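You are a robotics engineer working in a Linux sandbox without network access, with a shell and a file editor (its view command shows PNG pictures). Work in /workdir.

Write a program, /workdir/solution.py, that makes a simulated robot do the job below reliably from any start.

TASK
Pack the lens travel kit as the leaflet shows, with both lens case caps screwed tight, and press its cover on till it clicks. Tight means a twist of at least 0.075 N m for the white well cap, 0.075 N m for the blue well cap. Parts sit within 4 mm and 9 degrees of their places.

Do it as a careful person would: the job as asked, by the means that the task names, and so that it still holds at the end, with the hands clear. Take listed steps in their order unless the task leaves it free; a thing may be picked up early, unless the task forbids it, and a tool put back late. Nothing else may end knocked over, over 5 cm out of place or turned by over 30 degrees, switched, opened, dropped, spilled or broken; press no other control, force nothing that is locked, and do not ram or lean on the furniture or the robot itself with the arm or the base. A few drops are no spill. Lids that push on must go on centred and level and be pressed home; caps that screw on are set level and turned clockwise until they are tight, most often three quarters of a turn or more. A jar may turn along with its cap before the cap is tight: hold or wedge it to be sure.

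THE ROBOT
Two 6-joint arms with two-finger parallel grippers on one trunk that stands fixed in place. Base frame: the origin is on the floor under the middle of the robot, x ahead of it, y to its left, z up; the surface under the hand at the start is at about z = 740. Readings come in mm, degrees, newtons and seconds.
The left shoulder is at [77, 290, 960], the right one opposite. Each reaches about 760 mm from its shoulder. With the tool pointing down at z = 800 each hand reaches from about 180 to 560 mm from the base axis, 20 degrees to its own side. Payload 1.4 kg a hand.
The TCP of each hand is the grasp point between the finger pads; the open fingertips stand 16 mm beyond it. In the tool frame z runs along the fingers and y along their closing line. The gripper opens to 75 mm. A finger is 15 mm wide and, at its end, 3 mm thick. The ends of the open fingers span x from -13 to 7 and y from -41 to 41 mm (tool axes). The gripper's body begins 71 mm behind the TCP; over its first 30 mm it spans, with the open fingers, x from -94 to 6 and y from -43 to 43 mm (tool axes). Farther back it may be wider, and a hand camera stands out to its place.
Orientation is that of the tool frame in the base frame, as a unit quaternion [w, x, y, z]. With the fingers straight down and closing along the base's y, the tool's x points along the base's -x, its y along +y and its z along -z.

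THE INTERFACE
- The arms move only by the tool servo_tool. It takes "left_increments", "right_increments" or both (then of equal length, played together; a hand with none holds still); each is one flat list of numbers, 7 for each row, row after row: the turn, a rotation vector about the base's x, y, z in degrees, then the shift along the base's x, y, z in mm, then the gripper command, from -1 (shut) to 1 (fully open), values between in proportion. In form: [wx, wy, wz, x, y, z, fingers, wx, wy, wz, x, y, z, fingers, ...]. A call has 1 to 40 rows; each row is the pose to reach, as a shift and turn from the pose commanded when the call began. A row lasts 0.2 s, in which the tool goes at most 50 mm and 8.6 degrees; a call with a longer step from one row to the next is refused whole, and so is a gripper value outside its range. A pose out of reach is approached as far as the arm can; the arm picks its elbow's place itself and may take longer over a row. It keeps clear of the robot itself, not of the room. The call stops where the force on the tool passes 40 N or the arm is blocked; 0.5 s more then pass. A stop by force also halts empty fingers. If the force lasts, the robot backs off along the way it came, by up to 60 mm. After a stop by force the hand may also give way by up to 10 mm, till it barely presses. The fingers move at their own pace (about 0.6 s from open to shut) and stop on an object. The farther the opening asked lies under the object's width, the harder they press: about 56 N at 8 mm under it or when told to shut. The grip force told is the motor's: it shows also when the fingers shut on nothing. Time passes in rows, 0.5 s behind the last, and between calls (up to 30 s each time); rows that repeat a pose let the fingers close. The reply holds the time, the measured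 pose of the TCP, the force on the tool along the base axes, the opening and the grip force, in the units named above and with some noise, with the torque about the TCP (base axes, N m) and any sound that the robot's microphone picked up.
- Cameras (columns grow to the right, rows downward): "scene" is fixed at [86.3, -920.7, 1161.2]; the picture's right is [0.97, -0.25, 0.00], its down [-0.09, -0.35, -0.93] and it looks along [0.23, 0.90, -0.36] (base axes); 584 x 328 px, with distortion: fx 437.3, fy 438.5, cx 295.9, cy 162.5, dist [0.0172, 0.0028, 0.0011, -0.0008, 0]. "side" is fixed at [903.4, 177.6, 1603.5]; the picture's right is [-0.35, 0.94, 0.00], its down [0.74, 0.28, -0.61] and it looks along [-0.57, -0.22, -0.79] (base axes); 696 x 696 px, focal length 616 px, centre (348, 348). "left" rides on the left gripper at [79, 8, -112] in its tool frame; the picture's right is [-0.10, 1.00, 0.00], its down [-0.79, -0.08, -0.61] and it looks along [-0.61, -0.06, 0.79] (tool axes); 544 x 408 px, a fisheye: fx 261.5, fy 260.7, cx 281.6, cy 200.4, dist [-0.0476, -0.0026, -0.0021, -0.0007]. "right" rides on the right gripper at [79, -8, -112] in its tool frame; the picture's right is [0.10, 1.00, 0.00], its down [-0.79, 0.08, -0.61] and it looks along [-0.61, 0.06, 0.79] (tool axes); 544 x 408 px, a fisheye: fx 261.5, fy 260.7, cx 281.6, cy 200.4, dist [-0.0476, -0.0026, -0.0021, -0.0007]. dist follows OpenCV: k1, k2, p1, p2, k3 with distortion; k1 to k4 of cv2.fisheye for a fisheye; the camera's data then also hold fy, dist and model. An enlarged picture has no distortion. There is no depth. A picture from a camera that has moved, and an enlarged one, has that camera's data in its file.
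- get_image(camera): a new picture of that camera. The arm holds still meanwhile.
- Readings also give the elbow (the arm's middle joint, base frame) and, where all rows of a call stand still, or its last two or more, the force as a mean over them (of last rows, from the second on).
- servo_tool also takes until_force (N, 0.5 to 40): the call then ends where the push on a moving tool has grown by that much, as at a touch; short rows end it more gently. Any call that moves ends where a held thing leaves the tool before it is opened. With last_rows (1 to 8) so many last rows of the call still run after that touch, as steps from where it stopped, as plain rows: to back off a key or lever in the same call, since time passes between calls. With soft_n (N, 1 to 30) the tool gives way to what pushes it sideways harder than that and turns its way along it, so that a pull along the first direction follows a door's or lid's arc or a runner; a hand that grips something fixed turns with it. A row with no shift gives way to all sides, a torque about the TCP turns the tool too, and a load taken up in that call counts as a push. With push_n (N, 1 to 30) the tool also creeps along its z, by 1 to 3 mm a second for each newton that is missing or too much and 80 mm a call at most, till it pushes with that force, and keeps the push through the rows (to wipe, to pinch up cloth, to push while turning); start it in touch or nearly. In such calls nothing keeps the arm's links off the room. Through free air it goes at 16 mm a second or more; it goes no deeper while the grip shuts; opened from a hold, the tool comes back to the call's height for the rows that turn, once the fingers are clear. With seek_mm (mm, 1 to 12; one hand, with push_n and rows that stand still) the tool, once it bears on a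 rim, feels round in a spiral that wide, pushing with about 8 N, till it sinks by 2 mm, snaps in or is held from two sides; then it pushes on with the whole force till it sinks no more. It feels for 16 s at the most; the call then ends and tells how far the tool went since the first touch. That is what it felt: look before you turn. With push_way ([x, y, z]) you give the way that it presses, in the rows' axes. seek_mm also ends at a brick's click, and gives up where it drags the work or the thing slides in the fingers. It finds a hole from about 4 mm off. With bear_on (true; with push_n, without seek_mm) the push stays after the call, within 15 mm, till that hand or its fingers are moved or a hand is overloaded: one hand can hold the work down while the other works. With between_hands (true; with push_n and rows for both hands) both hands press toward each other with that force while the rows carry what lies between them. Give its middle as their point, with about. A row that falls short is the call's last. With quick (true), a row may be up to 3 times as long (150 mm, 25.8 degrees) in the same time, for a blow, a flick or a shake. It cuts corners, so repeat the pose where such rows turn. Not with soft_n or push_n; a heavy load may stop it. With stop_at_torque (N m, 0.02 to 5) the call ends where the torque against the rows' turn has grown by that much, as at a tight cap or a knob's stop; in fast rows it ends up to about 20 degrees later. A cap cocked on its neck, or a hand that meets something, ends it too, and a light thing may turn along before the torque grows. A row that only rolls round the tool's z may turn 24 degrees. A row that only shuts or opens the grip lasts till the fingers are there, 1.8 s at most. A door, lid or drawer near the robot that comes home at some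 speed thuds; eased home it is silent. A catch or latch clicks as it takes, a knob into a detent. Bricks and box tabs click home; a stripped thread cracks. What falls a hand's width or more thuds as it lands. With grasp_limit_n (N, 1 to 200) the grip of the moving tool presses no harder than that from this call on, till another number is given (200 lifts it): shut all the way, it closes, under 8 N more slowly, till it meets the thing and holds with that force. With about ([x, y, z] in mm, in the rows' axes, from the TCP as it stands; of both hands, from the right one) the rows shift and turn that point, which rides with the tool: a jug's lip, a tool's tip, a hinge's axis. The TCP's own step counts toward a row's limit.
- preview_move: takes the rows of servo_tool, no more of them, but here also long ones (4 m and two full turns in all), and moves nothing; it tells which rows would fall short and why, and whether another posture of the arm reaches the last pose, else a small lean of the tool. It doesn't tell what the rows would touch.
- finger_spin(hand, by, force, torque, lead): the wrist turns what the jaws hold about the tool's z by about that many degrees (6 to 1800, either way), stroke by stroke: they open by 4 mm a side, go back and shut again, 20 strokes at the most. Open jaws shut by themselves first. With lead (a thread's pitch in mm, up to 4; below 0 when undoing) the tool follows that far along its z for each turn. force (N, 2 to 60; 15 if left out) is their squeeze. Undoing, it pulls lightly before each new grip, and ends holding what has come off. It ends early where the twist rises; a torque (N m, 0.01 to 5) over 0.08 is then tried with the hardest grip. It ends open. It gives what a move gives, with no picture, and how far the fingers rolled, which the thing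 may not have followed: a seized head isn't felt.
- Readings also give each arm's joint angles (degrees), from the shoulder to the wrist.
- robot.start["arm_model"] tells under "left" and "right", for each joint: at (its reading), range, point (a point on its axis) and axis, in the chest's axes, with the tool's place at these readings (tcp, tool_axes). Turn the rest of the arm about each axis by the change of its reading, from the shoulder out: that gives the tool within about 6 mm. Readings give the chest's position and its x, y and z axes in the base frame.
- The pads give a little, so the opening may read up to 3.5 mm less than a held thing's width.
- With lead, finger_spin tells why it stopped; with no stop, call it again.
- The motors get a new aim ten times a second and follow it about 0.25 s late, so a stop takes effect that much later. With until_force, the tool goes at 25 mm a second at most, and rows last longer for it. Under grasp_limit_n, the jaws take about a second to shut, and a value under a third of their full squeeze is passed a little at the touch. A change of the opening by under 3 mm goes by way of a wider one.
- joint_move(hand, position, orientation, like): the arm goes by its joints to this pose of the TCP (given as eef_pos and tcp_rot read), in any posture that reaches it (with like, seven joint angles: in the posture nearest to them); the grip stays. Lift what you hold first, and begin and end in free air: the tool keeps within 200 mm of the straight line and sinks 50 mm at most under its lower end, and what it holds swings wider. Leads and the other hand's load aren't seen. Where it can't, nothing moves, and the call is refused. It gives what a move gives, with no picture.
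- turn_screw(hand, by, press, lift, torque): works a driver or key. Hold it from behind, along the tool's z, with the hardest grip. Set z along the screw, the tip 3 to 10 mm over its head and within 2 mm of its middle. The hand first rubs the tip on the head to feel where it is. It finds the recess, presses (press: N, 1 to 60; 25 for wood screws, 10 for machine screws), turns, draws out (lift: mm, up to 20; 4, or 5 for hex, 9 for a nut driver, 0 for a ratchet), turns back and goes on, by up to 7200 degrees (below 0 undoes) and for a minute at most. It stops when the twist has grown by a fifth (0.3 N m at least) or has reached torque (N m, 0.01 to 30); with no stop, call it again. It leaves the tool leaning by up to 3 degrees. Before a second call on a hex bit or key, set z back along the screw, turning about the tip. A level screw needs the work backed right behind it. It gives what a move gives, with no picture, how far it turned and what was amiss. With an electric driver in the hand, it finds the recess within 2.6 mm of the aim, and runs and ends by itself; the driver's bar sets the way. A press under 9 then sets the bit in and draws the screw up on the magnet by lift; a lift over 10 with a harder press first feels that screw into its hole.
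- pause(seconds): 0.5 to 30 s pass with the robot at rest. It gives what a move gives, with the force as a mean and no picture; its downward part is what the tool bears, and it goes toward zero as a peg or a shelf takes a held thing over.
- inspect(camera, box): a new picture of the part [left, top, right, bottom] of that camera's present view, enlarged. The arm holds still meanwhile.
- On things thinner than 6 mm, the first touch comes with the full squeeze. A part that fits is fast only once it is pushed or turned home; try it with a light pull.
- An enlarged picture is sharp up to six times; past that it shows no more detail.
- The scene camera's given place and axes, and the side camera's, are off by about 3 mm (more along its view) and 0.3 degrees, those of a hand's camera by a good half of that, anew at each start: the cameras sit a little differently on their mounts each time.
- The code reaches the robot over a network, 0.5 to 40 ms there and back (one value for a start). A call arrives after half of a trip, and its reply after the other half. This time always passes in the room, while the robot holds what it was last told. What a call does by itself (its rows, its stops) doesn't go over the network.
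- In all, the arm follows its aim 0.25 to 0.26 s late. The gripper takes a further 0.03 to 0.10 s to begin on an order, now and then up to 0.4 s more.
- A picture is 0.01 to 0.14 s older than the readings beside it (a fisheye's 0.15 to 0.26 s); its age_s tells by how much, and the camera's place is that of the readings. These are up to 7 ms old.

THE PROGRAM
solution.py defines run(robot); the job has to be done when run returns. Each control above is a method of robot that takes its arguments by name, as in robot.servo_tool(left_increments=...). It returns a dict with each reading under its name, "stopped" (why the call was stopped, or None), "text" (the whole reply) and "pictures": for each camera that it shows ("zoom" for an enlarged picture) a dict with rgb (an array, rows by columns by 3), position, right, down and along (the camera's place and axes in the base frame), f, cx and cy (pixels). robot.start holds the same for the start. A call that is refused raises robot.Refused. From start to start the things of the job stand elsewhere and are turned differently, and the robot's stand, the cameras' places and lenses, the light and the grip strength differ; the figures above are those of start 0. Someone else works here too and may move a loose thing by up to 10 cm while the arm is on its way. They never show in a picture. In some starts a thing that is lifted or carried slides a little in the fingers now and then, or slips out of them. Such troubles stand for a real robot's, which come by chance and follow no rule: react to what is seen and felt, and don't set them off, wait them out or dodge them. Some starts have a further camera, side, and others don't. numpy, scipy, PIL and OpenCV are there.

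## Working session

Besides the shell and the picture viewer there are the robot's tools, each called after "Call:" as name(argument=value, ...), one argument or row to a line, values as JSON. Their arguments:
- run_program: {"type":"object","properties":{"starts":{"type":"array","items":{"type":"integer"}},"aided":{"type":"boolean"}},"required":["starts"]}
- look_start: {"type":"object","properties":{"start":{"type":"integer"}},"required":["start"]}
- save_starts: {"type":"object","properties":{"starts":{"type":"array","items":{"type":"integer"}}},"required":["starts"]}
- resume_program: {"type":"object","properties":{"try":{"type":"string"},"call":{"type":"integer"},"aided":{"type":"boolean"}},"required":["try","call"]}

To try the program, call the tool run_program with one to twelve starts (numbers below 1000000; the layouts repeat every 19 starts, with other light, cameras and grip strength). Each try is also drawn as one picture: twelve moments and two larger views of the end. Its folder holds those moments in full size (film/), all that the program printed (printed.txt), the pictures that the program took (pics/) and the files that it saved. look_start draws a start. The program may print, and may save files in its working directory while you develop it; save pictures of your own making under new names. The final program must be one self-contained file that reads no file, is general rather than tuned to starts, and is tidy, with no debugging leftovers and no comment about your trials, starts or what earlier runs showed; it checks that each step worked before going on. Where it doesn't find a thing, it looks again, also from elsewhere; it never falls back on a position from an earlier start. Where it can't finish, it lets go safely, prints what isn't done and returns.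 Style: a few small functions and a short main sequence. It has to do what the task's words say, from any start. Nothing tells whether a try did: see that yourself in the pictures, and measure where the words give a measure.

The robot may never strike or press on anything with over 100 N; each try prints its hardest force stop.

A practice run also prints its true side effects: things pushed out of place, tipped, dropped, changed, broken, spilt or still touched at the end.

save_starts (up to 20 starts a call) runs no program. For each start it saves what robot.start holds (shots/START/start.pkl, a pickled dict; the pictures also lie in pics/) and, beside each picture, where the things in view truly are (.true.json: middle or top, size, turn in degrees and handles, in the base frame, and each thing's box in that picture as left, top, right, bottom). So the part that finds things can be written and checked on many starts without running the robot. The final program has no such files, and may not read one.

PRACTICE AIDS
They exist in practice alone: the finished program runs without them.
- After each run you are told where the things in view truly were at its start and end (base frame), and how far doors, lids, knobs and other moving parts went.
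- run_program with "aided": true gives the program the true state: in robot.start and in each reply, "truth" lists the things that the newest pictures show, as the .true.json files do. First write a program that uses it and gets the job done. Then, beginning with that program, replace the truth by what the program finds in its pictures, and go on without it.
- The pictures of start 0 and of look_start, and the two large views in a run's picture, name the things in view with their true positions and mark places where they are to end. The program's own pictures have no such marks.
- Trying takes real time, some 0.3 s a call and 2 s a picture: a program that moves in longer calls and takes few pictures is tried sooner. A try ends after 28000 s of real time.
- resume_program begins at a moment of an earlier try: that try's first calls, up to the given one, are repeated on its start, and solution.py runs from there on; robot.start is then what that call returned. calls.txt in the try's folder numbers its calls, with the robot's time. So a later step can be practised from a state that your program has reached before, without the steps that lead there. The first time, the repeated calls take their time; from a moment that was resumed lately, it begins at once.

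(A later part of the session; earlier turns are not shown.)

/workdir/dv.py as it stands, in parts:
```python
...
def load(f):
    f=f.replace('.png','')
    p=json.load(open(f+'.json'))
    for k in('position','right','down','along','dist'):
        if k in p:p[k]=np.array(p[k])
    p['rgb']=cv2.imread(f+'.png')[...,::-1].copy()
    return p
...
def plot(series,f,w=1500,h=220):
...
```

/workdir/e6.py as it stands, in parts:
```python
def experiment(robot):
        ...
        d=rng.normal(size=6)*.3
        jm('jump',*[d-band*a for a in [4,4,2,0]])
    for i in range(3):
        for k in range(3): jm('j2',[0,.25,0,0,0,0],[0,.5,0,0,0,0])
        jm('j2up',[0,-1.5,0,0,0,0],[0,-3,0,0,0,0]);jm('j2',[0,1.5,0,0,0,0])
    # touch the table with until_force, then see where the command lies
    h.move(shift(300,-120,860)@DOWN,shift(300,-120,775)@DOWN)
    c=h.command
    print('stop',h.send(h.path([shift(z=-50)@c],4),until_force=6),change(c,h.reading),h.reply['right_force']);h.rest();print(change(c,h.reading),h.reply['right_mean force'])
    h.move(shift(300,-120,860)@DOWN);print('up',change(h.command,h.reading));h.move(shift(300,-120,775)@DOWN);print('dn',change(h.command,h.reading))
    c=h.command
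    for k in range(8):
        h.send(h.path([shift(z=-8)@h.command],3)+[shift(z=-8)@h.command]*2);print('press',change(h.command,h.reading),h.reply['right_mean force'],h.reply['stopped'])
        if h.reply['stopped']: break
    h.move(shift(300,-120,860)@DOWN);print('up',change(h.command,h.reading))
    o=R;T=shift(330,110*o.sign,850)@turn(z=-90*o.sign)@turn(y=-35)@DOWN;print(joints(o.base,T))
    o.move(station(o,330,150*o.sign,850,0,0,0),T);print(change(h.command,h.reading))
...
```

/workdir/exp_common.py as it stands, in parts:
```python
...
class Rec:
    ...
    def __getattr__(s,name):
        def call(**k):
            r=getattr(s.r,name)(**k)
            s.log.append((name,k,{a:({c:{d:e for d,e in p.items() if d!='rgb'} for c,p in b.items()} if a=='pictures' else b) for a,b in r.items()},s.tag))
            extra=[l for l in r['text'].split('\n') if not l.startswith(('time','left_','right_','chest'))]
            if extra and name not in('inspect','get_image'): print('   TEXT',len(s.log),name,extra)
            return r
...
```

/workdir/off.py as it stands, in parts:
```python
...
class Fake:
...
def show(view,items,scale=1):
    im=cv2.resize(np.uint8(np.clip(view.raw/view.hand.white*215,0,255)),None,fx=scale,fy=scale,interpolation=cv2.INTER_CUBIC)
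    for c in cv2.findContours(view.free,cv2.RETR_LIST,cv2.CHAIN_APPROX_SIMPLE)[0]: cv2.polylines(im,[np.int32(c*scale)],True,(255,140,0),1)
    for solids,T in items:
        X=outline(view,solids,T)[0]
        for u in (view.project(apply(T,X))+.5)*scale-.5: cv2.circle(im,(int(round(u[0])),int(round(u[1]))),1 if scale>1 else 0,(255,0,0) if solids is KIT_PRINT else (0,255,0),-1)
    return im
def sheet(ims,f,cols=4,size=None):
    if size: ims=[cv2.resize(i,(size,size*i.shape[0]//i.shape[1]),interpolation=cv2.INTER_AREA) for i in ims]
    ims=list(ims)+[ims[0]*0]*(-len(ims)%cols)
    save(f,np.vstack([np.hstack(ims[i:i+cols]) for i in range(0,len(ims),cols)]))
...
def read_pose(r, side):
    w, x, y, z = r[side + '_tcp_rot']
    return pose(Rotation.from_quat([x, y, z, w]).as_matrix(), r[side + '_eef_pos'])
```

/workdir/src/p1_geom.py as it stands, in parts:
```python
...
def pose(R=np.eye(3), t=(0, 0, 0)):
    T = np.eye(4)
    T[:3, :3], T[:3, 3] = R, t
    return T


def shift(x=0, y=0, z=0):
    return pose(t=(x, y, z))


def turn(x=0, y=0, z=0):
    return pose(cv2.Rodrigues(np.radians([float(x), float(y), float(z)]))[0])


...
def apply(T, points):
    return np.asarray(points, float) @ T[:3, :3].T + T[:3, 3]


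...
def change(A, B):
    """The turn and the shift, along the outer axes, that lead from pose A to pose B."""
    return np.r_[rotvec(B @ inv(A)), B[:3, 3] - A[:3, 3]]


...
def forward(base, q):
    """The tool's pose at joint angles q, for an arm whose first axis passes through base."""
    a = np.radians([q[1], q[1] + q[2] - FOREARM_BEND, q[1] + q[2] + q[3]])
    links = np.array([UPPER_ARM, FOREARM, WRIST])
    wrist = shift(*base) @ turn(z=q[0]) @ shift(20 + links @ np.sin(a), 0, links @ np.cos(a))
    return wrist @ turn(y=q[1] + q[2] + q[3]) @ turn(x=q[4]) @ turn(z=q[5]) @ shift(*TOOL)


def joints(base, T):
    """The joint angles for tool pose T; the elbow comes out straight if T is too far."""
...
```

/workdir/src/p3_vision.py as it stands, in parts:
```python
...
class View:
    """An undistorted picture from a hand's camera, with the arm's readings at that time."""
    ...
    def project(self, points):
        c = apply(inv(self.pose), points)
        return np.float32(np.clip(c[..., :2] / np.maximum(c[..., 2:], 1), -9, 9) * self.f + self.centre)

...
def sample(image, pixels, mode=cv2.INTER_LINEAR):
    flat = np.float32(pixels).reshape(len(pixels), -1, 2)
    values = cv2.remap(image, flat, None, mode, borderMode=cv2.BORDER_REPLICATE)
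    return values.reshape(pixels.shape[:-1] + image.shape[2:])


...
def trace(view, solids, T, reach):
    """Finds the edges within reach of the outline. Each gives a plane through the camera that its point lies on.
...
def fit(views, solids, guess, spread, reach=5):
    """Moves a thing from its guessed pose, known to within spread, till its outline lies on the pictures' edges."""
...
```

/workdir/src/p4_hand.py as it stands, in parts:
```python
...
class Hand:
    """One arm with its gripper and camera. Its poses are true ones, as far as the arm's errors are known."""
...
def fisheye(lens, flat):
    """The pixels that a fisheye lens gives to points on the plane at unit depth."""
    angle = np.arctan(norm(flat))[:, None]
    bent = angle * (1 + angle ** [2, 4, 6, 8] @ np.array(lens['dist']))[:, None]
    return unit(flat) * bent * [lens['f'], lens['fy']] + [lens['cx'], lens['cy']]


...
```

Call:
run_program(
  starts=[0],
  aided=true,
)

```text
start 0: the program ran to its end; ended at 149 s after 190 calls; force stops 0; side effects: none; picture: runs/011_start0/film.png
truly, at the start (base frame, mm): travel kit base middle [443.0, -10.0, 752.0], turned 178.0 degrees; blue lens blister middle [361.0, 384.0, 769.0], turned -93.0 degrees; purple lens blister middle [359.0, 340.0, 769.0], turned -93.0 degrees; purple lens blister middle [357.0, 296.0, 769.0], turned -93.0 degrees; blue lens blister middle [353.0, 208.0, 769.0], turned -93.0 degrees; purple lens blister middle [309.0, 386.0, 769.0], turned -93.0 degrees; blue lens blister middle [307.0, 342.0, 769.0], turned -93.0 degrees; blue lens blister middle [303.0, 255.0, 769.0], turned -93.0 degrees; purple lens blister middle [301.0, 211.0, 769.0], turned -93.0 degrees; sealed solution bottle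 middle [553.0, -191.0, 779.0], turned 4.0 degrees; sealed saline bottle middle [286.0, -194.0, 779.0], turned -115.0 degrees; sealed cleaner bottle middle [465.0, -451.0, 775.0], turned 105.0 degrees; sealed drops bottle middle [536.0, -300.0, 774.0], turned -173.0 degrees; tweezers tube middle [465.0, -283.0, 779.0], turned -90.0 degrees; lens wand middle [465.0, -348.0, 774.0], turned -90.0 degrees; pocket mirror middle [465.0, -203.0, 778.0], turned -90.0 degrees
truly, at the end (base frame, mm): travel kit base middle [443.0, -10.0, 752.0], turned 178.0 degrees; blue lens blister middle [361.0, 384.0, 769.0], turned -93.0 degrees; purple lens blister middle [359.0, 340.0, 769.0], turned -93.0 degrees; purple lens blister middle [357.0, 296.0, 769.0], turned -93.0 degrees; blue lens blister middle [353.0, 208.0, 769.0], turned -93.0 degrees; purple lens blister middle [309.0, 386.0, 769.0], turned -93.0 degrees; blue lens blister middle [307.0, 342.0, 769.0], turned -93.0 degrees; blue lens blister middle [303.0, 255.0, 769.0], turned -93.0 degrees; purple lens blister middle [301.0, 211.0, 769.0], turned -93.0 degrees; sealed solution bottle middle [553.0, -191.0, 779.0], turned 4.0 degrees; sealed saline bottle middle [286.0, -194.0, 779.0], turned -115.0 degrees; sealed cleaner bottle middle [465.0, -451.0, 775.0], turned 105.0 degrees; sealed drops bottle middle [536.0, -300.0, 774.0], turned -173.0 degrees; tweezers tube middle [465.0, -283.0, 779.0], turned -90.0 degrees; lens wand middle [465.0, -348.0, 774.0], turned -90.0 degrees; pocket mirror middle [465.0, -203.0, 778.0], turned -90.0 degrees
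0.0]"]
   TEXT 167 servo_tool ["right joints allow a turn about the tool's z of: [90.0, -150.0]"]
   TEXT 169 servo_tool ["right joints allow a turn about the tool's z of: [90.0, -150.0]"]
   TEXT 170 servo_tool ["right joints allow a turn about the tool's z of: [90.0, -150.0]"]
   TEXT 172 servo_tool ["right joints allow a turn about the tool's z of: [90.0, -150.0]"]
   TEXT 173 servo_tool ["right joints allow a turn about the tool's z of: [90.0, -150.0]"]
   TEXT 175 servo_tool ["right joints allow a turn about the tool's z of: [90.0, -150.0]"]
   TEXT 176 servo_tool ["right joints allow a turn about the tool's z of: [90.0, -150.0]"]
   TEXT 178 servo_tool ["right joints allow a turn about the tool's z of: [90.0, -150.0]"]
   TEXT 179 servo_tool ["right joints allow a turn about the tool's z of: [90.0, -150.0]"]
   TEXT 181 servo_tool ["right joints allow a turn about the tool's z of: [90.0, -150.0]"]
   TEXT 182 servo_tool ["right joints allow a turn about the tool's z of: [90.0, -150.0]"]
   TEXT 184 servo_tool ["right joints allow a turn about the tool's z of: [90.0, -150.0]"]
   TEXT 185 servo_tool ["right joints allow a turn about the tool's z of: [90.0, -150.0]"]
   TEXT 187 servo_tool ["right joints allow a turn about the tool's z of: [80.0, -150.0]"]
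   TEXT 188 servo_tool ["right joints allow a turn about the tool's z of: [80.0, -150.0]"]
Traceback (most recent call last):
  File "solution.py", line 494, in run
    try: experiment(robot); print('\n'*3000)
         ~~~~~~~~~~^^^^^^^
  File "solution.py", line 520, in experiment
    jm('runup',*[d-band*a for a in [4,4,3.5,3,2.5,2,1.5,1,.5,0]])
    ~~^^^^^^^^^^^^^^^^^^^^^^^^^^^^^^^^^^^^^^^^^^^^^^^^^^^^^^^^^^^
  File "solution.py", line 510, in jm
    q=joints(h.base,h.command);h.send([forward(h.base,q+np.array(d)) for d in dqs]);h.send([h.command]);rec(tag)
                               ~~~~~~^^^^^^^^^^^^^^^^^^^^^^^^^^^^^^^^^^^^^^^^^^^^^^
  File "solution.py", line 343, in send
    self.note(self.robot.servo_tool(**{self.side + '_increments': np.ravel(rows).tolist()}, **options))
              ~~~~~~~~~~~~~~~~~~~~~^^^^^^^^^^^^^^^^^^^^^^^^^^^^^^^^^^^^^^^^^^^^^^^^^^^^^^^^^^^^^^^^^^^
  File "solution.py", line 486, in call
    r=getattr(s.r,name)(**k)
Refused: row 1 steps farther than a row can; nothing moved
```

```bash
cd /workdir && grep . runs/011_start0/printed.txt; python3 - <<'E'
from off import *
S=pickle.load(open('runs/011_start0/shots.pkl','rb'))
T=np.array([s[0] for s in S]);C,Q=(np.array([s[i] for s in S]) for i in(1,2))
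for t in('dither','runup','jump'): print(t,(Q-C)[T==t].mean(0),(Q-C)[T==t].std(0))
plot([[C[:,j]-C[0,j],Q[:,j]-C[0,j]] for j in range(6)],'tmp/a.png',h=170)
E
```

```text
   TEXT 1 servo_tool ["left joints allow a turn about the tool's z of: [100.0, -150.0]"]
   TEXT 2 servo_tool ["right joints allow a turn about the tool's z of: [150.0, -100.0]"]
   TEXT 3 servo_tool ["left joints allow a turn about the tool's z of: [100.0, -150.0]"]
L10 12.3 [0.0, 0.2, 75.0, 0.1]
rest 13.3 [0.0, 0.0, 75.0, 0.0]
   TEXT 5 servo_tool ["left joints allow a turn about the tool's z of: [100.0, -150.0]"]
open 14.4 [20.1, 0.0, 75.0, 0.1]
   TEXT 6 servo_tool ["left joints allow a turn about the tool's z of: [100.0, -150.0]"]
L10 16.2 [0.0, 11.3, 75.0, 0.1]
   TEXT 7 servo_tool ["left joints allow a turn about the tool's z of: [100.0, -150.0]"]
   TEXT 8 servo_tool ["left joints allow a turn about the tool's z of: [100.0, -150.0]"]
L10 moving 18.6 [0.0, 25.2, 75.0, 0.0]
rest 19.6 [0.0, 25.3, 75.0, 0.1]
   TEXT 10 servo_tool ["right joints allow a turn about the tool's z of: [150.0, -100.0]"]
R none 21.1 [0.0, 25.6, 0.0, 39.1]
rest 22.2 [0.0, 25.6, 0.0, 38.4]
   TEXT 12 servo_tool ["right joints allow a turn about the tool's z of: [150.0, -100.0]"]
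   TEXT 13 servo_tool ["right joints allow a turn about the tool's z of: [150.0, -100.0]"]
R25 24.8 [0.0, 25.3, 0.0, 0.1]
rest 25.9 [0.0, 25.6, 0.0, 0.0]
   TEXT 15 servo_tool ["left joints allow a turn about the tool's z of: [100.0, -150.0]"]
   TEXT 16 servo_tool ["left joints allow a turn about the tool's z of: [100.0, -150.0]"]
L200 28.2 [0.0, 43.3, 0.0, 0.0]
rest 29.2 [0.0, 42.8, 0.0, 0.0]
   TEXT 18 servo_tool ["right joints allow a turn about the tool's z of: [90.0, -150.0]"]
   TEXT 19 servo_tool ["right joints allow a turn about the tool's z of: [90.0, -150.0]"]
   TEXT 22 servo_tool ["right joints allow a turn about the tool's z of: [90.0, -150.0]"]
   TEXT 23 servo_tool ["right joints allow a turn about the tool's z of: [90.0, -150.0]"]
   TEXT 25 servo_tool ["right joints allow a turn about the tool's z of: [90.0, -150.0]"]
   TEXT 26 servo_tool ["right joints allow a turn about the tool's z of: [90.0, -150.0]"]
   TEXT 28 servo_tool ["right joints allow a turn about the tool's z of: [90.0, -150.0]"]
   TEXT 29 servo_tool ["right joints allow a turn about the tool's z of: [90.0, -150.0]"]
   TEXT 31 servo_tool ["right joints allow a turn about the tool's z of: [90.0, -150.0]"]
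   TEXT 32 servo_tool ["right joints allow a turn about the tool's z of: [90.0, -150.0]"]
   TEXT 34 servo_tool ["right joints allow a turn about the tool's z of: [90.0, -150.0]"]
   TEXT 35 servo_tool ["right joints allow a turn about the tool's z of: [90.0, -150.0]"]
   TEXT 37 servo_tool ["right joints allow a turn about the tool's z of: [90.0, -150.0]"]
   TEXT 38 servo_tool ["right joints allow a turn about the tool's z of: [90.0, -150.0]"]
   TEXT 40 servo_tool ["right joints allow a turn about the tool's z of: [90.0, -150.0]"]
   TEXT 41 servo_tool ["right joints allow a turn about the tool's z of: [90.0, -150.0]"]
   TEXT 43 servo_tool ["right joints allow a turn about the tool's z of: [90.0, -150.0]"]
   TEXT 44 servo_tool ["right joints allow a turn about the tool's z of: [90.0, -150.0]"]
   TEXT 46 servo_tool ["right joints allow a turn about the tool's z of: [90.0, -150.0]"]
   TEXT 47 servo_tool ["right joints allow a turn about the tool's z of: [90.0, -150.0]"]
   TEXT 49 servo_tool ["right joints allow a turn about the tool's z of: [90.0, -150.0]"]
   TEXT 50 servo_tool ["right joints allow a turn about the tool's z of: [90.0, -150.0]"]
   TEXT 52 servo_tool ["right joints allow a turn about the tool's z of: [90.0, -150.0]"]
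   TEXT 53 servo_tool ["right joints allow a turn about the tool's z of: [90.0, -150.0]"]
   TEXT 55 servo_tool ["right joints allow a turn about the tool's z of: [90.0, -150.0]"]
   TEXT 56 servo_tool ["right joints allow a turn about the tool's z of: [90.0, -150.0]"]
   TEXT 58 servo_tool ["right joints allow a turn about the tool's z of: [90.0, -150.0]"]
   TEXT 59 servo_tool ["right joints allow a turn about the tool's z of: [90.0, -150.0]"]
   TEXT 61 servo_tool ["right joints allow a turn about the tool's z of: [90.0, -150.0]"]
   TEXT 62 servo_tool ["right joints allow a turn about the tool's z of: [90.0, -150.0]"]
   TEXT 64 servo_tool ["right joints allow a turn about the tool's z of: [90.0, -150.0]"]
   TEXT 65 servo_tool ["right joints allow a turn about the tool's z of: [90.0, -150.0]"]
   TEXT 67 servo_tool ["right joints allow a turn about the tool's z of: [90.0, -150.0]"]
   TEXT 68 servo_tool ["right joints allow a turn about the tool's z of: [90.0, -150.0]"]
   TEXT 70 servo_tool ["right joints allow a turn about the tool's z of: [90.0, -150.0]"]
   TEXT 71 servo_tool ["right joints allow a turn about the tool's z of: [90.0, -150.0]"]
   TEXT 73 servo_tool ["right joints allow a turn about the tool's z of: [90.0, -150.0]"]
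   TEXT 74 servo_tool ["right joints allow a turn about the tool's z of: [90.0, -150.0]"]
   TEXT 76 servo_tool ["right joints allow a turn about the tool's z of: [90.0, -150.0]"]
   TEXT 77 servo_tool ["right joints allow a turn about the tool's z of: [90.0, -150.0]"]
   TEXT 79 servo_tool ["right joints allow a turn about the tool's z of: [90.0, -150.0]"]
   TEXT 80 servo_tool ["right joints allow a turn about the tool's z of: [90.0, -150.0]"]
   TEXT 82 servo_tool ["right joints allow a turn about the tool's z of: [90.0, -150.0]"]
   TEXT 83 servo_tool ["right joints allow a turn about the tool's z of: [90.0, -150.0]"]
   TEXT 85 servo_tool ["right joints allow a turn about the tool's z of: [90.0, -150.0]"]
   TEXT 86 servo_tool ["right joints allow a turn about the tool's z of: [90.0, -150.0]"]
   TEXT 88 servo_tool ["right joints allow a turn about the tool's z of: [90.0, -150.0]"]
   TEXT 89 servo_tool ["right joints allow a turn about the tool's z of: [90.0, -150.0]"]
   TEXT 91 servo_tool ["right joints allow a turn about the tool's z of: [90.0, -150.0]"]
   TEXT 92 servo_tool ["right joints allow a turn about the tool's z of: [90.0, -150.0]"]
   TEXT 94 servo_tool ["right joints allow a turn about the tool's z of: [90.0, -150.0]"]
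   TEXT 95 servo_tool ["right joints allow a turn about the tool's z of: [90.0, -150.0]"]
   TEXT 97 servo_tool ["right joints allow a turn about the tool's z of: [90.0, -150.0]"]
   TEXT 98 servo_tool ["right joints allow a turn about the tool's z of: [90.0, -150.0]"]
   TEXT 100 servo_tool ["right joints allow a turn about the tool's z of: [90.0, -150.0]"]
   TEXT 101 servo_tool ["right joints allow a turn about the tool's z of: [90.0, -150.0]"]
   TEXT 103 servo_tool ["right joints allow a turn about the tool's z of: [90.0, -150.0]"]
   TEXT 104 servo_tool ["right joints allow a turn about the tool's z of: [90.0, -150.0]"]
   TEXT 106 servo_tool ["right joints allow a turn about the tool's z of: [90.0, -150.0]"]
   TEXT 107 servo_tool ["right joints allow a turn about the tool's z of: [90.0, -150.0]"]
   TEXT 109 servo_tool ["right joints allow a turn about the tool's z of: [90.0, -150.0]"]
   TEXT 110 servo_tool ["right joints allow a turn about the tool's z of: [90.0, -150.0]"]
   TEXT 112 servo_tool ["right joints allow a turn about the tool's z of: [90.0, -150.0]"]
   TEXT 113 servo_tool ["right joints allow a turn about the tool's z of: [90.0, -150.0]"]
   TEXT 115 servo_tool ["right joints allow a turn about the tool's z of: [90.0, -150.0]"]
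   TEXT 116 servo_tool ["right joints allow a turn about the tool's z of: [90.0, -150.0]"]
   TEXT 118 servo_tool ["right joints allow a turn about the tool's z of: [90.0, -150.0]"]
   TEXT 119 servo_tool ["right joints allow a turn about the tool's z of: [90.0, -150.0]"]
   TEXT 121 servo_tool ["right joints allow a turn about the tool's z of: [90.0, -150.0]"]
   TEXT 122 servo_tool ["right joints allow a turn about the tool's z of: [90.0, -150.0]"]
   TEXT 124 servo_tool ["right joints allow a turn about the tool's z of: [90.0, -150.0]"]
   TEXT 125 servo_tool ["right joints allow a turn about the tool's z of: [90.0, -150.0]"]
   TEXT 127 servo_tool ["right joints allow a turn about the tool's z of: [90.0, -150.0]"]
   TEXT 128 servo_tool ["right joints allow a turn about the tool's z of: [90.0, -150.0]"]
   TEXT 130 servo_tool ["right joints allow a turn about the tool's z of: [90.0, -150.0]"]
   TEXT 131 servo_tool ["right joints allow a turn about the tool's z of: [90.0, -150.0]"]
   TEXT 133 servo_tool ["right joints allow a turn about the tool's z of: [90.0, -150.0]"]
   TEXT 134 servo_tool ["right joints allow a turn about the tool's z of: [90.0, -150.0]"]
   TEXT 136 servo_tool ["right joints allow a turn about the tool's z of: [90.0, -150.0]"]
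   TEXT 137 servo_tool ["right joints allow a turn about the tool's z of: [90.0, -150.0]"]
   TEXT 139 servo_tool ["right joints allow a turn about the tool's z of: [90.0, -150.0]"]
   TEXT 140 servo_tool ["right joints allow a turn about the tool's z of: [90.0, -150.0]"]
   TEXT 142 servo_tool ["right joints allow a turn about the tool's z of: [90.0, -150.0]"]
   TEXT 143 servo_tool ["right joints allow a turn about the tool's z of: [90.0, -150.0]"]
   TEXT 145 servo_tool ["right joints allow a turn about the tool's z of: [90.0, -150.0]"]
   TEXT 146 servo_tool ["right joints allow a turn about the tool's z of: [90.0, -150.0]"]
   TEXT 148 servo_tool ["right joints allow a turn about the tool's z of: [90.0, -150.0]"]
   TEXT 149 servo_tool ["right joints allow a turn about the tool's z of: [90.0, -150.0]"]
   TEXT 151 servo_tool ["right joints allow a turn about the tool's z of: [90.0, -150.0]"]
   TEXT 152 servo_tool ["right joints allow a turn about the tool's z of: [90.0, -150.0]"]
   TEXT 154 servo_tool ["right joints allow a turn about the tool's z of: [90.0, -150.0]"]
   TEXT 155 servo_tool ["right joints allow a turn about the tool's z of: [90.0, -150.0]"]
   TEXT 157 servo_tool ["right joints allow a turn about the tool's z of: [90.0, -150.0]"]
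   TEXT 158 servo_tool ["right joints allow a turn about the tool's z of: [90.0, -150.0]"]
   TEXT 160 servo_tool ["right joints allow a turn about the tool's z of: [90.0, -150.0]"]
   TEXT 161 servo_tool ["right joints allow a turn about the tool's z of: [90.0, -150.0]"]
   TEXT 163 servo_tool ["right joints allow a turn about the tool's z of: [90.0, -150.0]"]
   TEXT 164 servo_tool ["right joints allow a turn about the tool's z of: [90.0, -150.0]"]
   TEXT 166 servo_tool ["right joints allow a turn about the tool's z of: [90.0, -150.0]"]
   TEXT 167 servo_tool ["right joints allow a turn about the tool's z of: [90.0, -150.0]"]
   TEXT 169 servo_tool ["right joints allow a turn about the tool's z of: [90.0, -150.0]"]
   TEXT 170 servo_tool ["right joints allow a turn about the tool's z of: [90.0, -150.0]"]
   TEXT 172 servo_tool ["right joints allow a turn about the tool's z of: [90.0, -150.0]"]
   TEXT 173 servo_tool ["right joints allow a turn about the tool's z of: [90.0, -150.0]"]
   TEXT 175 servo_tool ["right joints allow a turn about the tool's z of: [90.0, -150.0]"]
   TEXT 176 servo_tool ["right joints allow a turn about the tool's z of: [90.0, -150.0]"]
   TEXT 178 servo_tool ["right joints allow a turn about the tool's z of: [90.0, -150.0]"]
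   TEXT 179 servo_tool ["right joints allow a turn about the tool's z of: [90.0, -150.0]"]
   TEXT 181 servo_tool ["right joints allow a turn about the tool's z of: [90.0, -150.0]"]
   TEXT 182 servo_tool ["right joints allow a turn about the tool's z of: [90.0, -150.0]"]
   TEXT 184 servo_tool ["right joints allow a turn about the tool's z of: [90.0, -150.0]"]
   TEXT 185 servo_tool ["right joints allow a turn about the tool's z of: [90.0, -150.0]"]
   TEXT 187 servo_tool ["right joints allow a turn about the tool's z of: [80.0, -150.0]"]
   TEXT 188 servo_tool ["right joints allow a turn about the tool's z of: [80.0, -150.0]"]
Traceback (most recent call last):
  File "solution.py", line 494, in run
    try: experiment(robot); print('\n'*3000)
         ~~~~~~~~~~^^^^^^^
  File "solution.py", line 520, in experiment
    jm('runup',*[d-band*a for a in [4,4,3.5,3,2.5,2,1.5,1,.5,0]])
    ~~^^^^^^^^^^^^^^^^^^^^^^^^^^^^^^^^^^^^^^^^^^^^^^^^^^^^^^^^^^^
  File "solution.py", line 510, in jm
    q=joints(h.base,h.command);h.send([forward(h.base,q+np.array(d)) for d in dqs]);h.send([h.command]);rec(tag)
                               ~~~~~~^^^^^^^^^^^^^^^^^^^^^^^^^^^^^^^^^^^^^^^^^^^^^^
  File "solution.py", line 343, in send
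    self.note(self.robot.servo_tool(**{self.side + '_increments': np.ravel(rows).tolist()}, **options))
              ~~~~~~~~~~~~~~~~~~~~~^^^^^^^^^^^^^^^^^^^^^^^^^^^^^^^^^^^^^^^^^^^^^^^^^^^^^^^^^^^^^^^^^^^
  File "solution.py", line 486, in call
    r=getattr(s.r,name)(**k)
Refused: row 1 steps farther than a row can; nothing moved
dither [ 0.02 -0.01  0.12 -0.04 -0.04  0.03] [0.08 0.22 0.37 0.28 0.05 0.1 ]
runup [-0.08 -0.5   0.23 -0.31 -0.32 -0.11] [0.09 0.2  0.28 0.15 0.08 0.14]
jump [nan nan nan nan nan nan] [nan nan nan nan nan nan]<stdin>:4: RuntimeWarning: Mean of empty slice.
numpy/_core/_methods.py:136: RuntimeWarning: invalid value encountered in divide
  ret = um.true_divide(
numpy/_core/_methods.py:222: RuntimeWarning: Degrees of freedom <= 0 for slice
  ret = _var(a, axis=axis, dtype=dtype, out=out, ddof=ddof,
numpy/_core/_methods.py:180: RuntimeWarning: invalid value encountered in divide
  arrmean = um.true_divide(arrmean, div, out=arrmean,
numpy/_core/_methods.py:211: RuntimeWarning: invalid value encountered in divide
  ret = um.true_divide(
```

View /workdir/tmp/a.png

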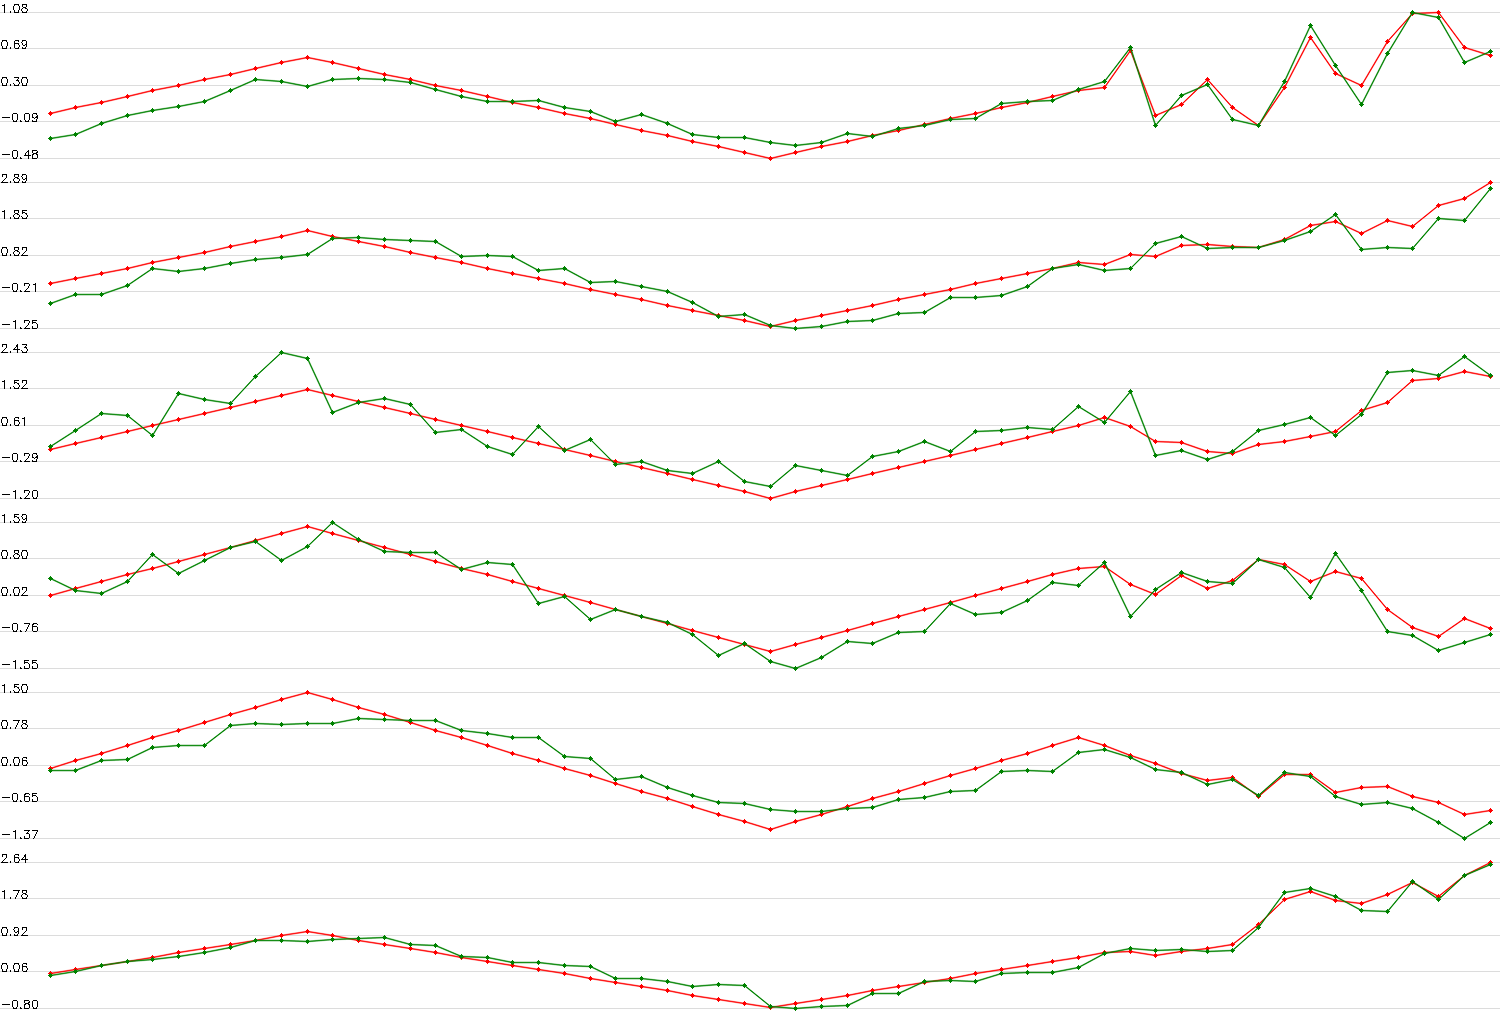

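```bash
cd /workdir && sed -i "s/('time','left_','right_','chest')/('time','left_','right_','chest','left joints allow','right joints allow')/" exp_common.py
```

```text
(no output)
```

```bash
cd /workdir && python3 - <<'E'
from off import *
S=pickle.load(open('runs/011_start0/shots.pkl','rb'));b=np.array([60,-300,960.])
T=np.array([s[0] for s in S]);C,Q=(np.array([s[i] for s in S]) for i in(1,2))
E=np.array([change(turn(z=-c[0])@forward(b,c)@shift(z=45),turn(z=-c[0])@forward(b,q)@shift(z=45)) for c,q in zip(C,Q)])
for t in('stair','dither','runup'): print(t,E[T==t].mean(0),E[T==t].std(0))
L=pickle.load(open('runs/011_start0/log.pkl','rb'))
for n,k,r,_ in L[20:56]:
    if n=='servo_tool':
        R=read_pose(r,'right');q=joints(b,R);J=np.array([change(forward(b,q),forward(b,q+d)) for d in .01*np.eye(6)]).T/.01
        tau=J[:3].T@r['right_ft_torque']+J[3:].T@r['right_force']*180/np.pi/1000
        print(r['time'],q-C[0],tau[:5].round(1))
E
```

```text
stair [ 0.07 -0.01 -0.05 -0.35 -0.01 -0.26] [0.29 0.33 0.16 1.01 0.73 2.03]
dither [ 0.03  0.08 -0.01 -0.49  0.28 -0.37] [0.05 0.23 0.09 1.02 0.61 1.1 ]
runup [ 0.33 -0.58  0.01  1.62  0.53  2.53] [0.08 0.18 0.14 0.99 0.56 0.77]
35.5 [-0.25 -0.34  0.61  0.13 -0.05  0.09] [0.  1.  1.7 1.3 0.1]
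36.2 [-0.24 -0.38  0.63  0.04  0.    0.1 ] [ 0.1  0.3  0.8  0.6 -0. ]
37.0 [-0.14 -0.3   0.89  0.02  0.1   0.2 ] [-0.2 -0.6 -0.8 -0.4  0. ]
37.8 [-0.09 -0.26  0.83  0.09  0.2   0.24] [-0.3 -0.4 -0.3 -0.1  0.1]
38.6 [-0.07 -0.06  0.98  0.36  0.13  0.26] [-0.1  1.1  2.2  1.6  0.1]
39.3 [-0.07 -0.21  1.16  0.07  0.14  0.27] [ 0.2  0.2  0.5  0.5 -0.1]
40.1 [0.03 0.48 0.34 1.13 0.42 0.14] [0.  1.8 3.4 2.6 0. ]
40.8 [0.01 0.4  0.45 0.84 0.42 0.35] [-0.2  0.1  0.2  0.2  0.1]
41.6 [0.09 0.39 1.34 0.63 0.45 0.32] [0.1 0.6 1.3 1.  0. ]
42.4 [0.06 0.34 1.39 0.48 0.41 0.29] [-0.2  0.  -0.1 -0.1  0.1]
43.1 [0.12 0.33 1.43 0.6  0.45 0.46] [-0.1 -0.5 -0.2  0.1 -0. ]
43.9 [0.11 0.42 1.26 0.78 0.4  0.45] [-0.2 -0.1 -0.1 -0.1  0. ]
44.7 [0.26 0.48 1.15 0.95 0.85 0.61] [-0.7 -1.1 -2.8 -2.4  0.1]
45.4 [0.27 0.52 1.19 1.02 0.89 0.63] [-0.1 -0.2 -0.2 -0.1  0. ]
46.2 [0.36 0.76 1.72 1.34 0.95 0.84] [ 0.1  0.3  1.2  1.1 -0. ]
47.0 [0.36 0.69 1.82 1.15 0.9  0.84] [ 0.3 -0.   0.6  0.6 -0.1]
47.8 [0.35 0.71 2.44 0.77 0.89 0.82] [-0.3 -0.4 -0.6 -0.3  0.1]
48.5 [0.36 0.67 2.54 0.71 0.89 0.84] [-0.  -0.4 -0.4 -0.2 -0.1]
49.3 [0.3  0.67 2.52 0.82 0.84 0.77] [ 0.4 -0.2 -0.2 -0.1 -0.2]
50.0 [0.28 0.79 2.35 0.98 0.79 0.75] [ 0.1  0.1  0.1 -0.  -0. ]
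50.8 [0.37 1.36 0.84 1.71 0.89 0.84] [ 0.4  0.7  1.7  1.4 -0.1]
51.5 [0.37 1.3  0.87 1.64 0.95 0.84] [-0.3  0.3  0.8  0.7  0.1]
52.3 [0.4  1.3  1.21 1.26 1.1  0.88] [-0.4  0.6  1.5  1.2  0.2]
53.1 [0.33 1.25 1.28 1.18 1.01 0.81] [-0.  -0.3 -0.4 -0.2  0. ]
```

```bash
cd /workdir
cat > t3.py <<'E'
from off import *
def start_view(st,s):
    S=pickle.load(open(f'shots/{st}/start.pkl','rb'));h=Hand(Fake(S),s);p=h.lens
    f=450;c=np.array([271.5,200.5]);u=np.dstack(np.meshgrid(np.arange(544),np.arange(400))).reshape(-1,2)
    px=fisheye(p,(u-c)/f).reshape(400,544,2)-.5
    h.pose_at=lambda *a:np.eye(4)
    v=View(h,dict(rgb=sample(p['rgb'],px,cv2.INTER_CUBIC),f=f,cx=c[0]+.5,cy=c[1]+.5));v.free[:]=1;return v
def make(p):
    cuts=[(16,p[0],p[1]),(11,p[2],p[3]),(1,p[4],p[5]),(-14,p[6],p[7]),(-29,p[8],p[9])]
    back=[-7,-13,-22,-37,-53]
    return [(np.array([[x,side*(37.5+y),z] for (z,fr,t),b in zip(cuts[i:i+2],back[i:i+2]) for x,y in ((b,0),(fr,0),(fr,t))]),'dark') for i in range(4) for side in(-1,1)]
if __name__=='__main__':
    V=[start_view(st,s) for st in range(19) for s in('left','right')]
    p=np.array([5,2.5,6,3.5,6,5.5,6,8.5,6,14])
    for v in V: v.free[int(v.project(np.array([6,0,-24.]))[1]):]=0
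    for it in range(4):
        F=[fit([v],make(p),np.eye(4),[.01,.01,.01,2,2,2.5],4) for v in V];D=np.array([f.pose[:3,3] for f in F]);ok=np.array([f.support>.6 for f in F])
        print(p,D[ok].mean(0),D[ok].std(0),ok.sum(),np.mean([f.support for f in F]))
        R=[]
        for v,f in zip(V,F):
            if f.support>.5:
                r=trace(v,make(p),f.pose,1.5);r=r[r[:,8]>0];R.append(np.c_[r[:,:6],r[:,6]-((apply(f.pose,r[:,:3])-D[ok].mean(0)*[1,0,0])*r[:,3:6]).sum(1)])
        R=np.vstack(R);zs=[-29,-14,1,11,16];B=np.array([np.interp(R[:,2],zs,e) for e in np.eye(5)[::-1]]).T
        J=np.zeros((len(R),10));J[:,0::2]=B*(R[:,3]*(R[:,0]>0))[:,None];J[:,1::2]=B*(R[:,4]*np.sign(R[:,1])*(abs(R[:,1])>38.5))[:,None]
        w=1/(1+R[:,6]**2);p=p+np.linalg.solve(J.T*w@J+np.diag([1,1]+[1e4,1]*4),J.T@(w*R[:,6]))
    print(np.sqrt(np.diag(F[0].covariance)))
    sheet([show(v,[(make(p),f.pose)],2)[200:620,100:1000] for v,f in zip(V[:4],F)],'tmp/a.png',2)
E
python3 t3.py
```

```text
[ 5.   2.5  6.   3.5  6.   5.5  6.   8.5  6.  14. ] [-0.19 -0.37 -0.03] [1.41 1.39 2.  ] 29 0.7124380166095946
[ 5.39  2.52  6.    3.15  6.    4.83  6.    8.1   6.   14.47] [ 0.25 -0.23 -0.44] [1.37 1.29 1.74] 28 0.7309205778418487
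[ 5.66  2.49  6.    3.28  6.    4.87  6.    8.17  6.   14.79] [ 0.22 -0.29 -0.66] [1.39 1.29 1.73] 29 0.7307345183124697
[ 5.84  2.48  6.    3.37  6.    4.94  6.    8.28  6.   14.99] [ 0.12 -0.22 -0.81] [1.38 1.3  1.7 ] 27 0.7299067767546269
[0.01 0.01 0.01 0.12 0.06 0.36]
```

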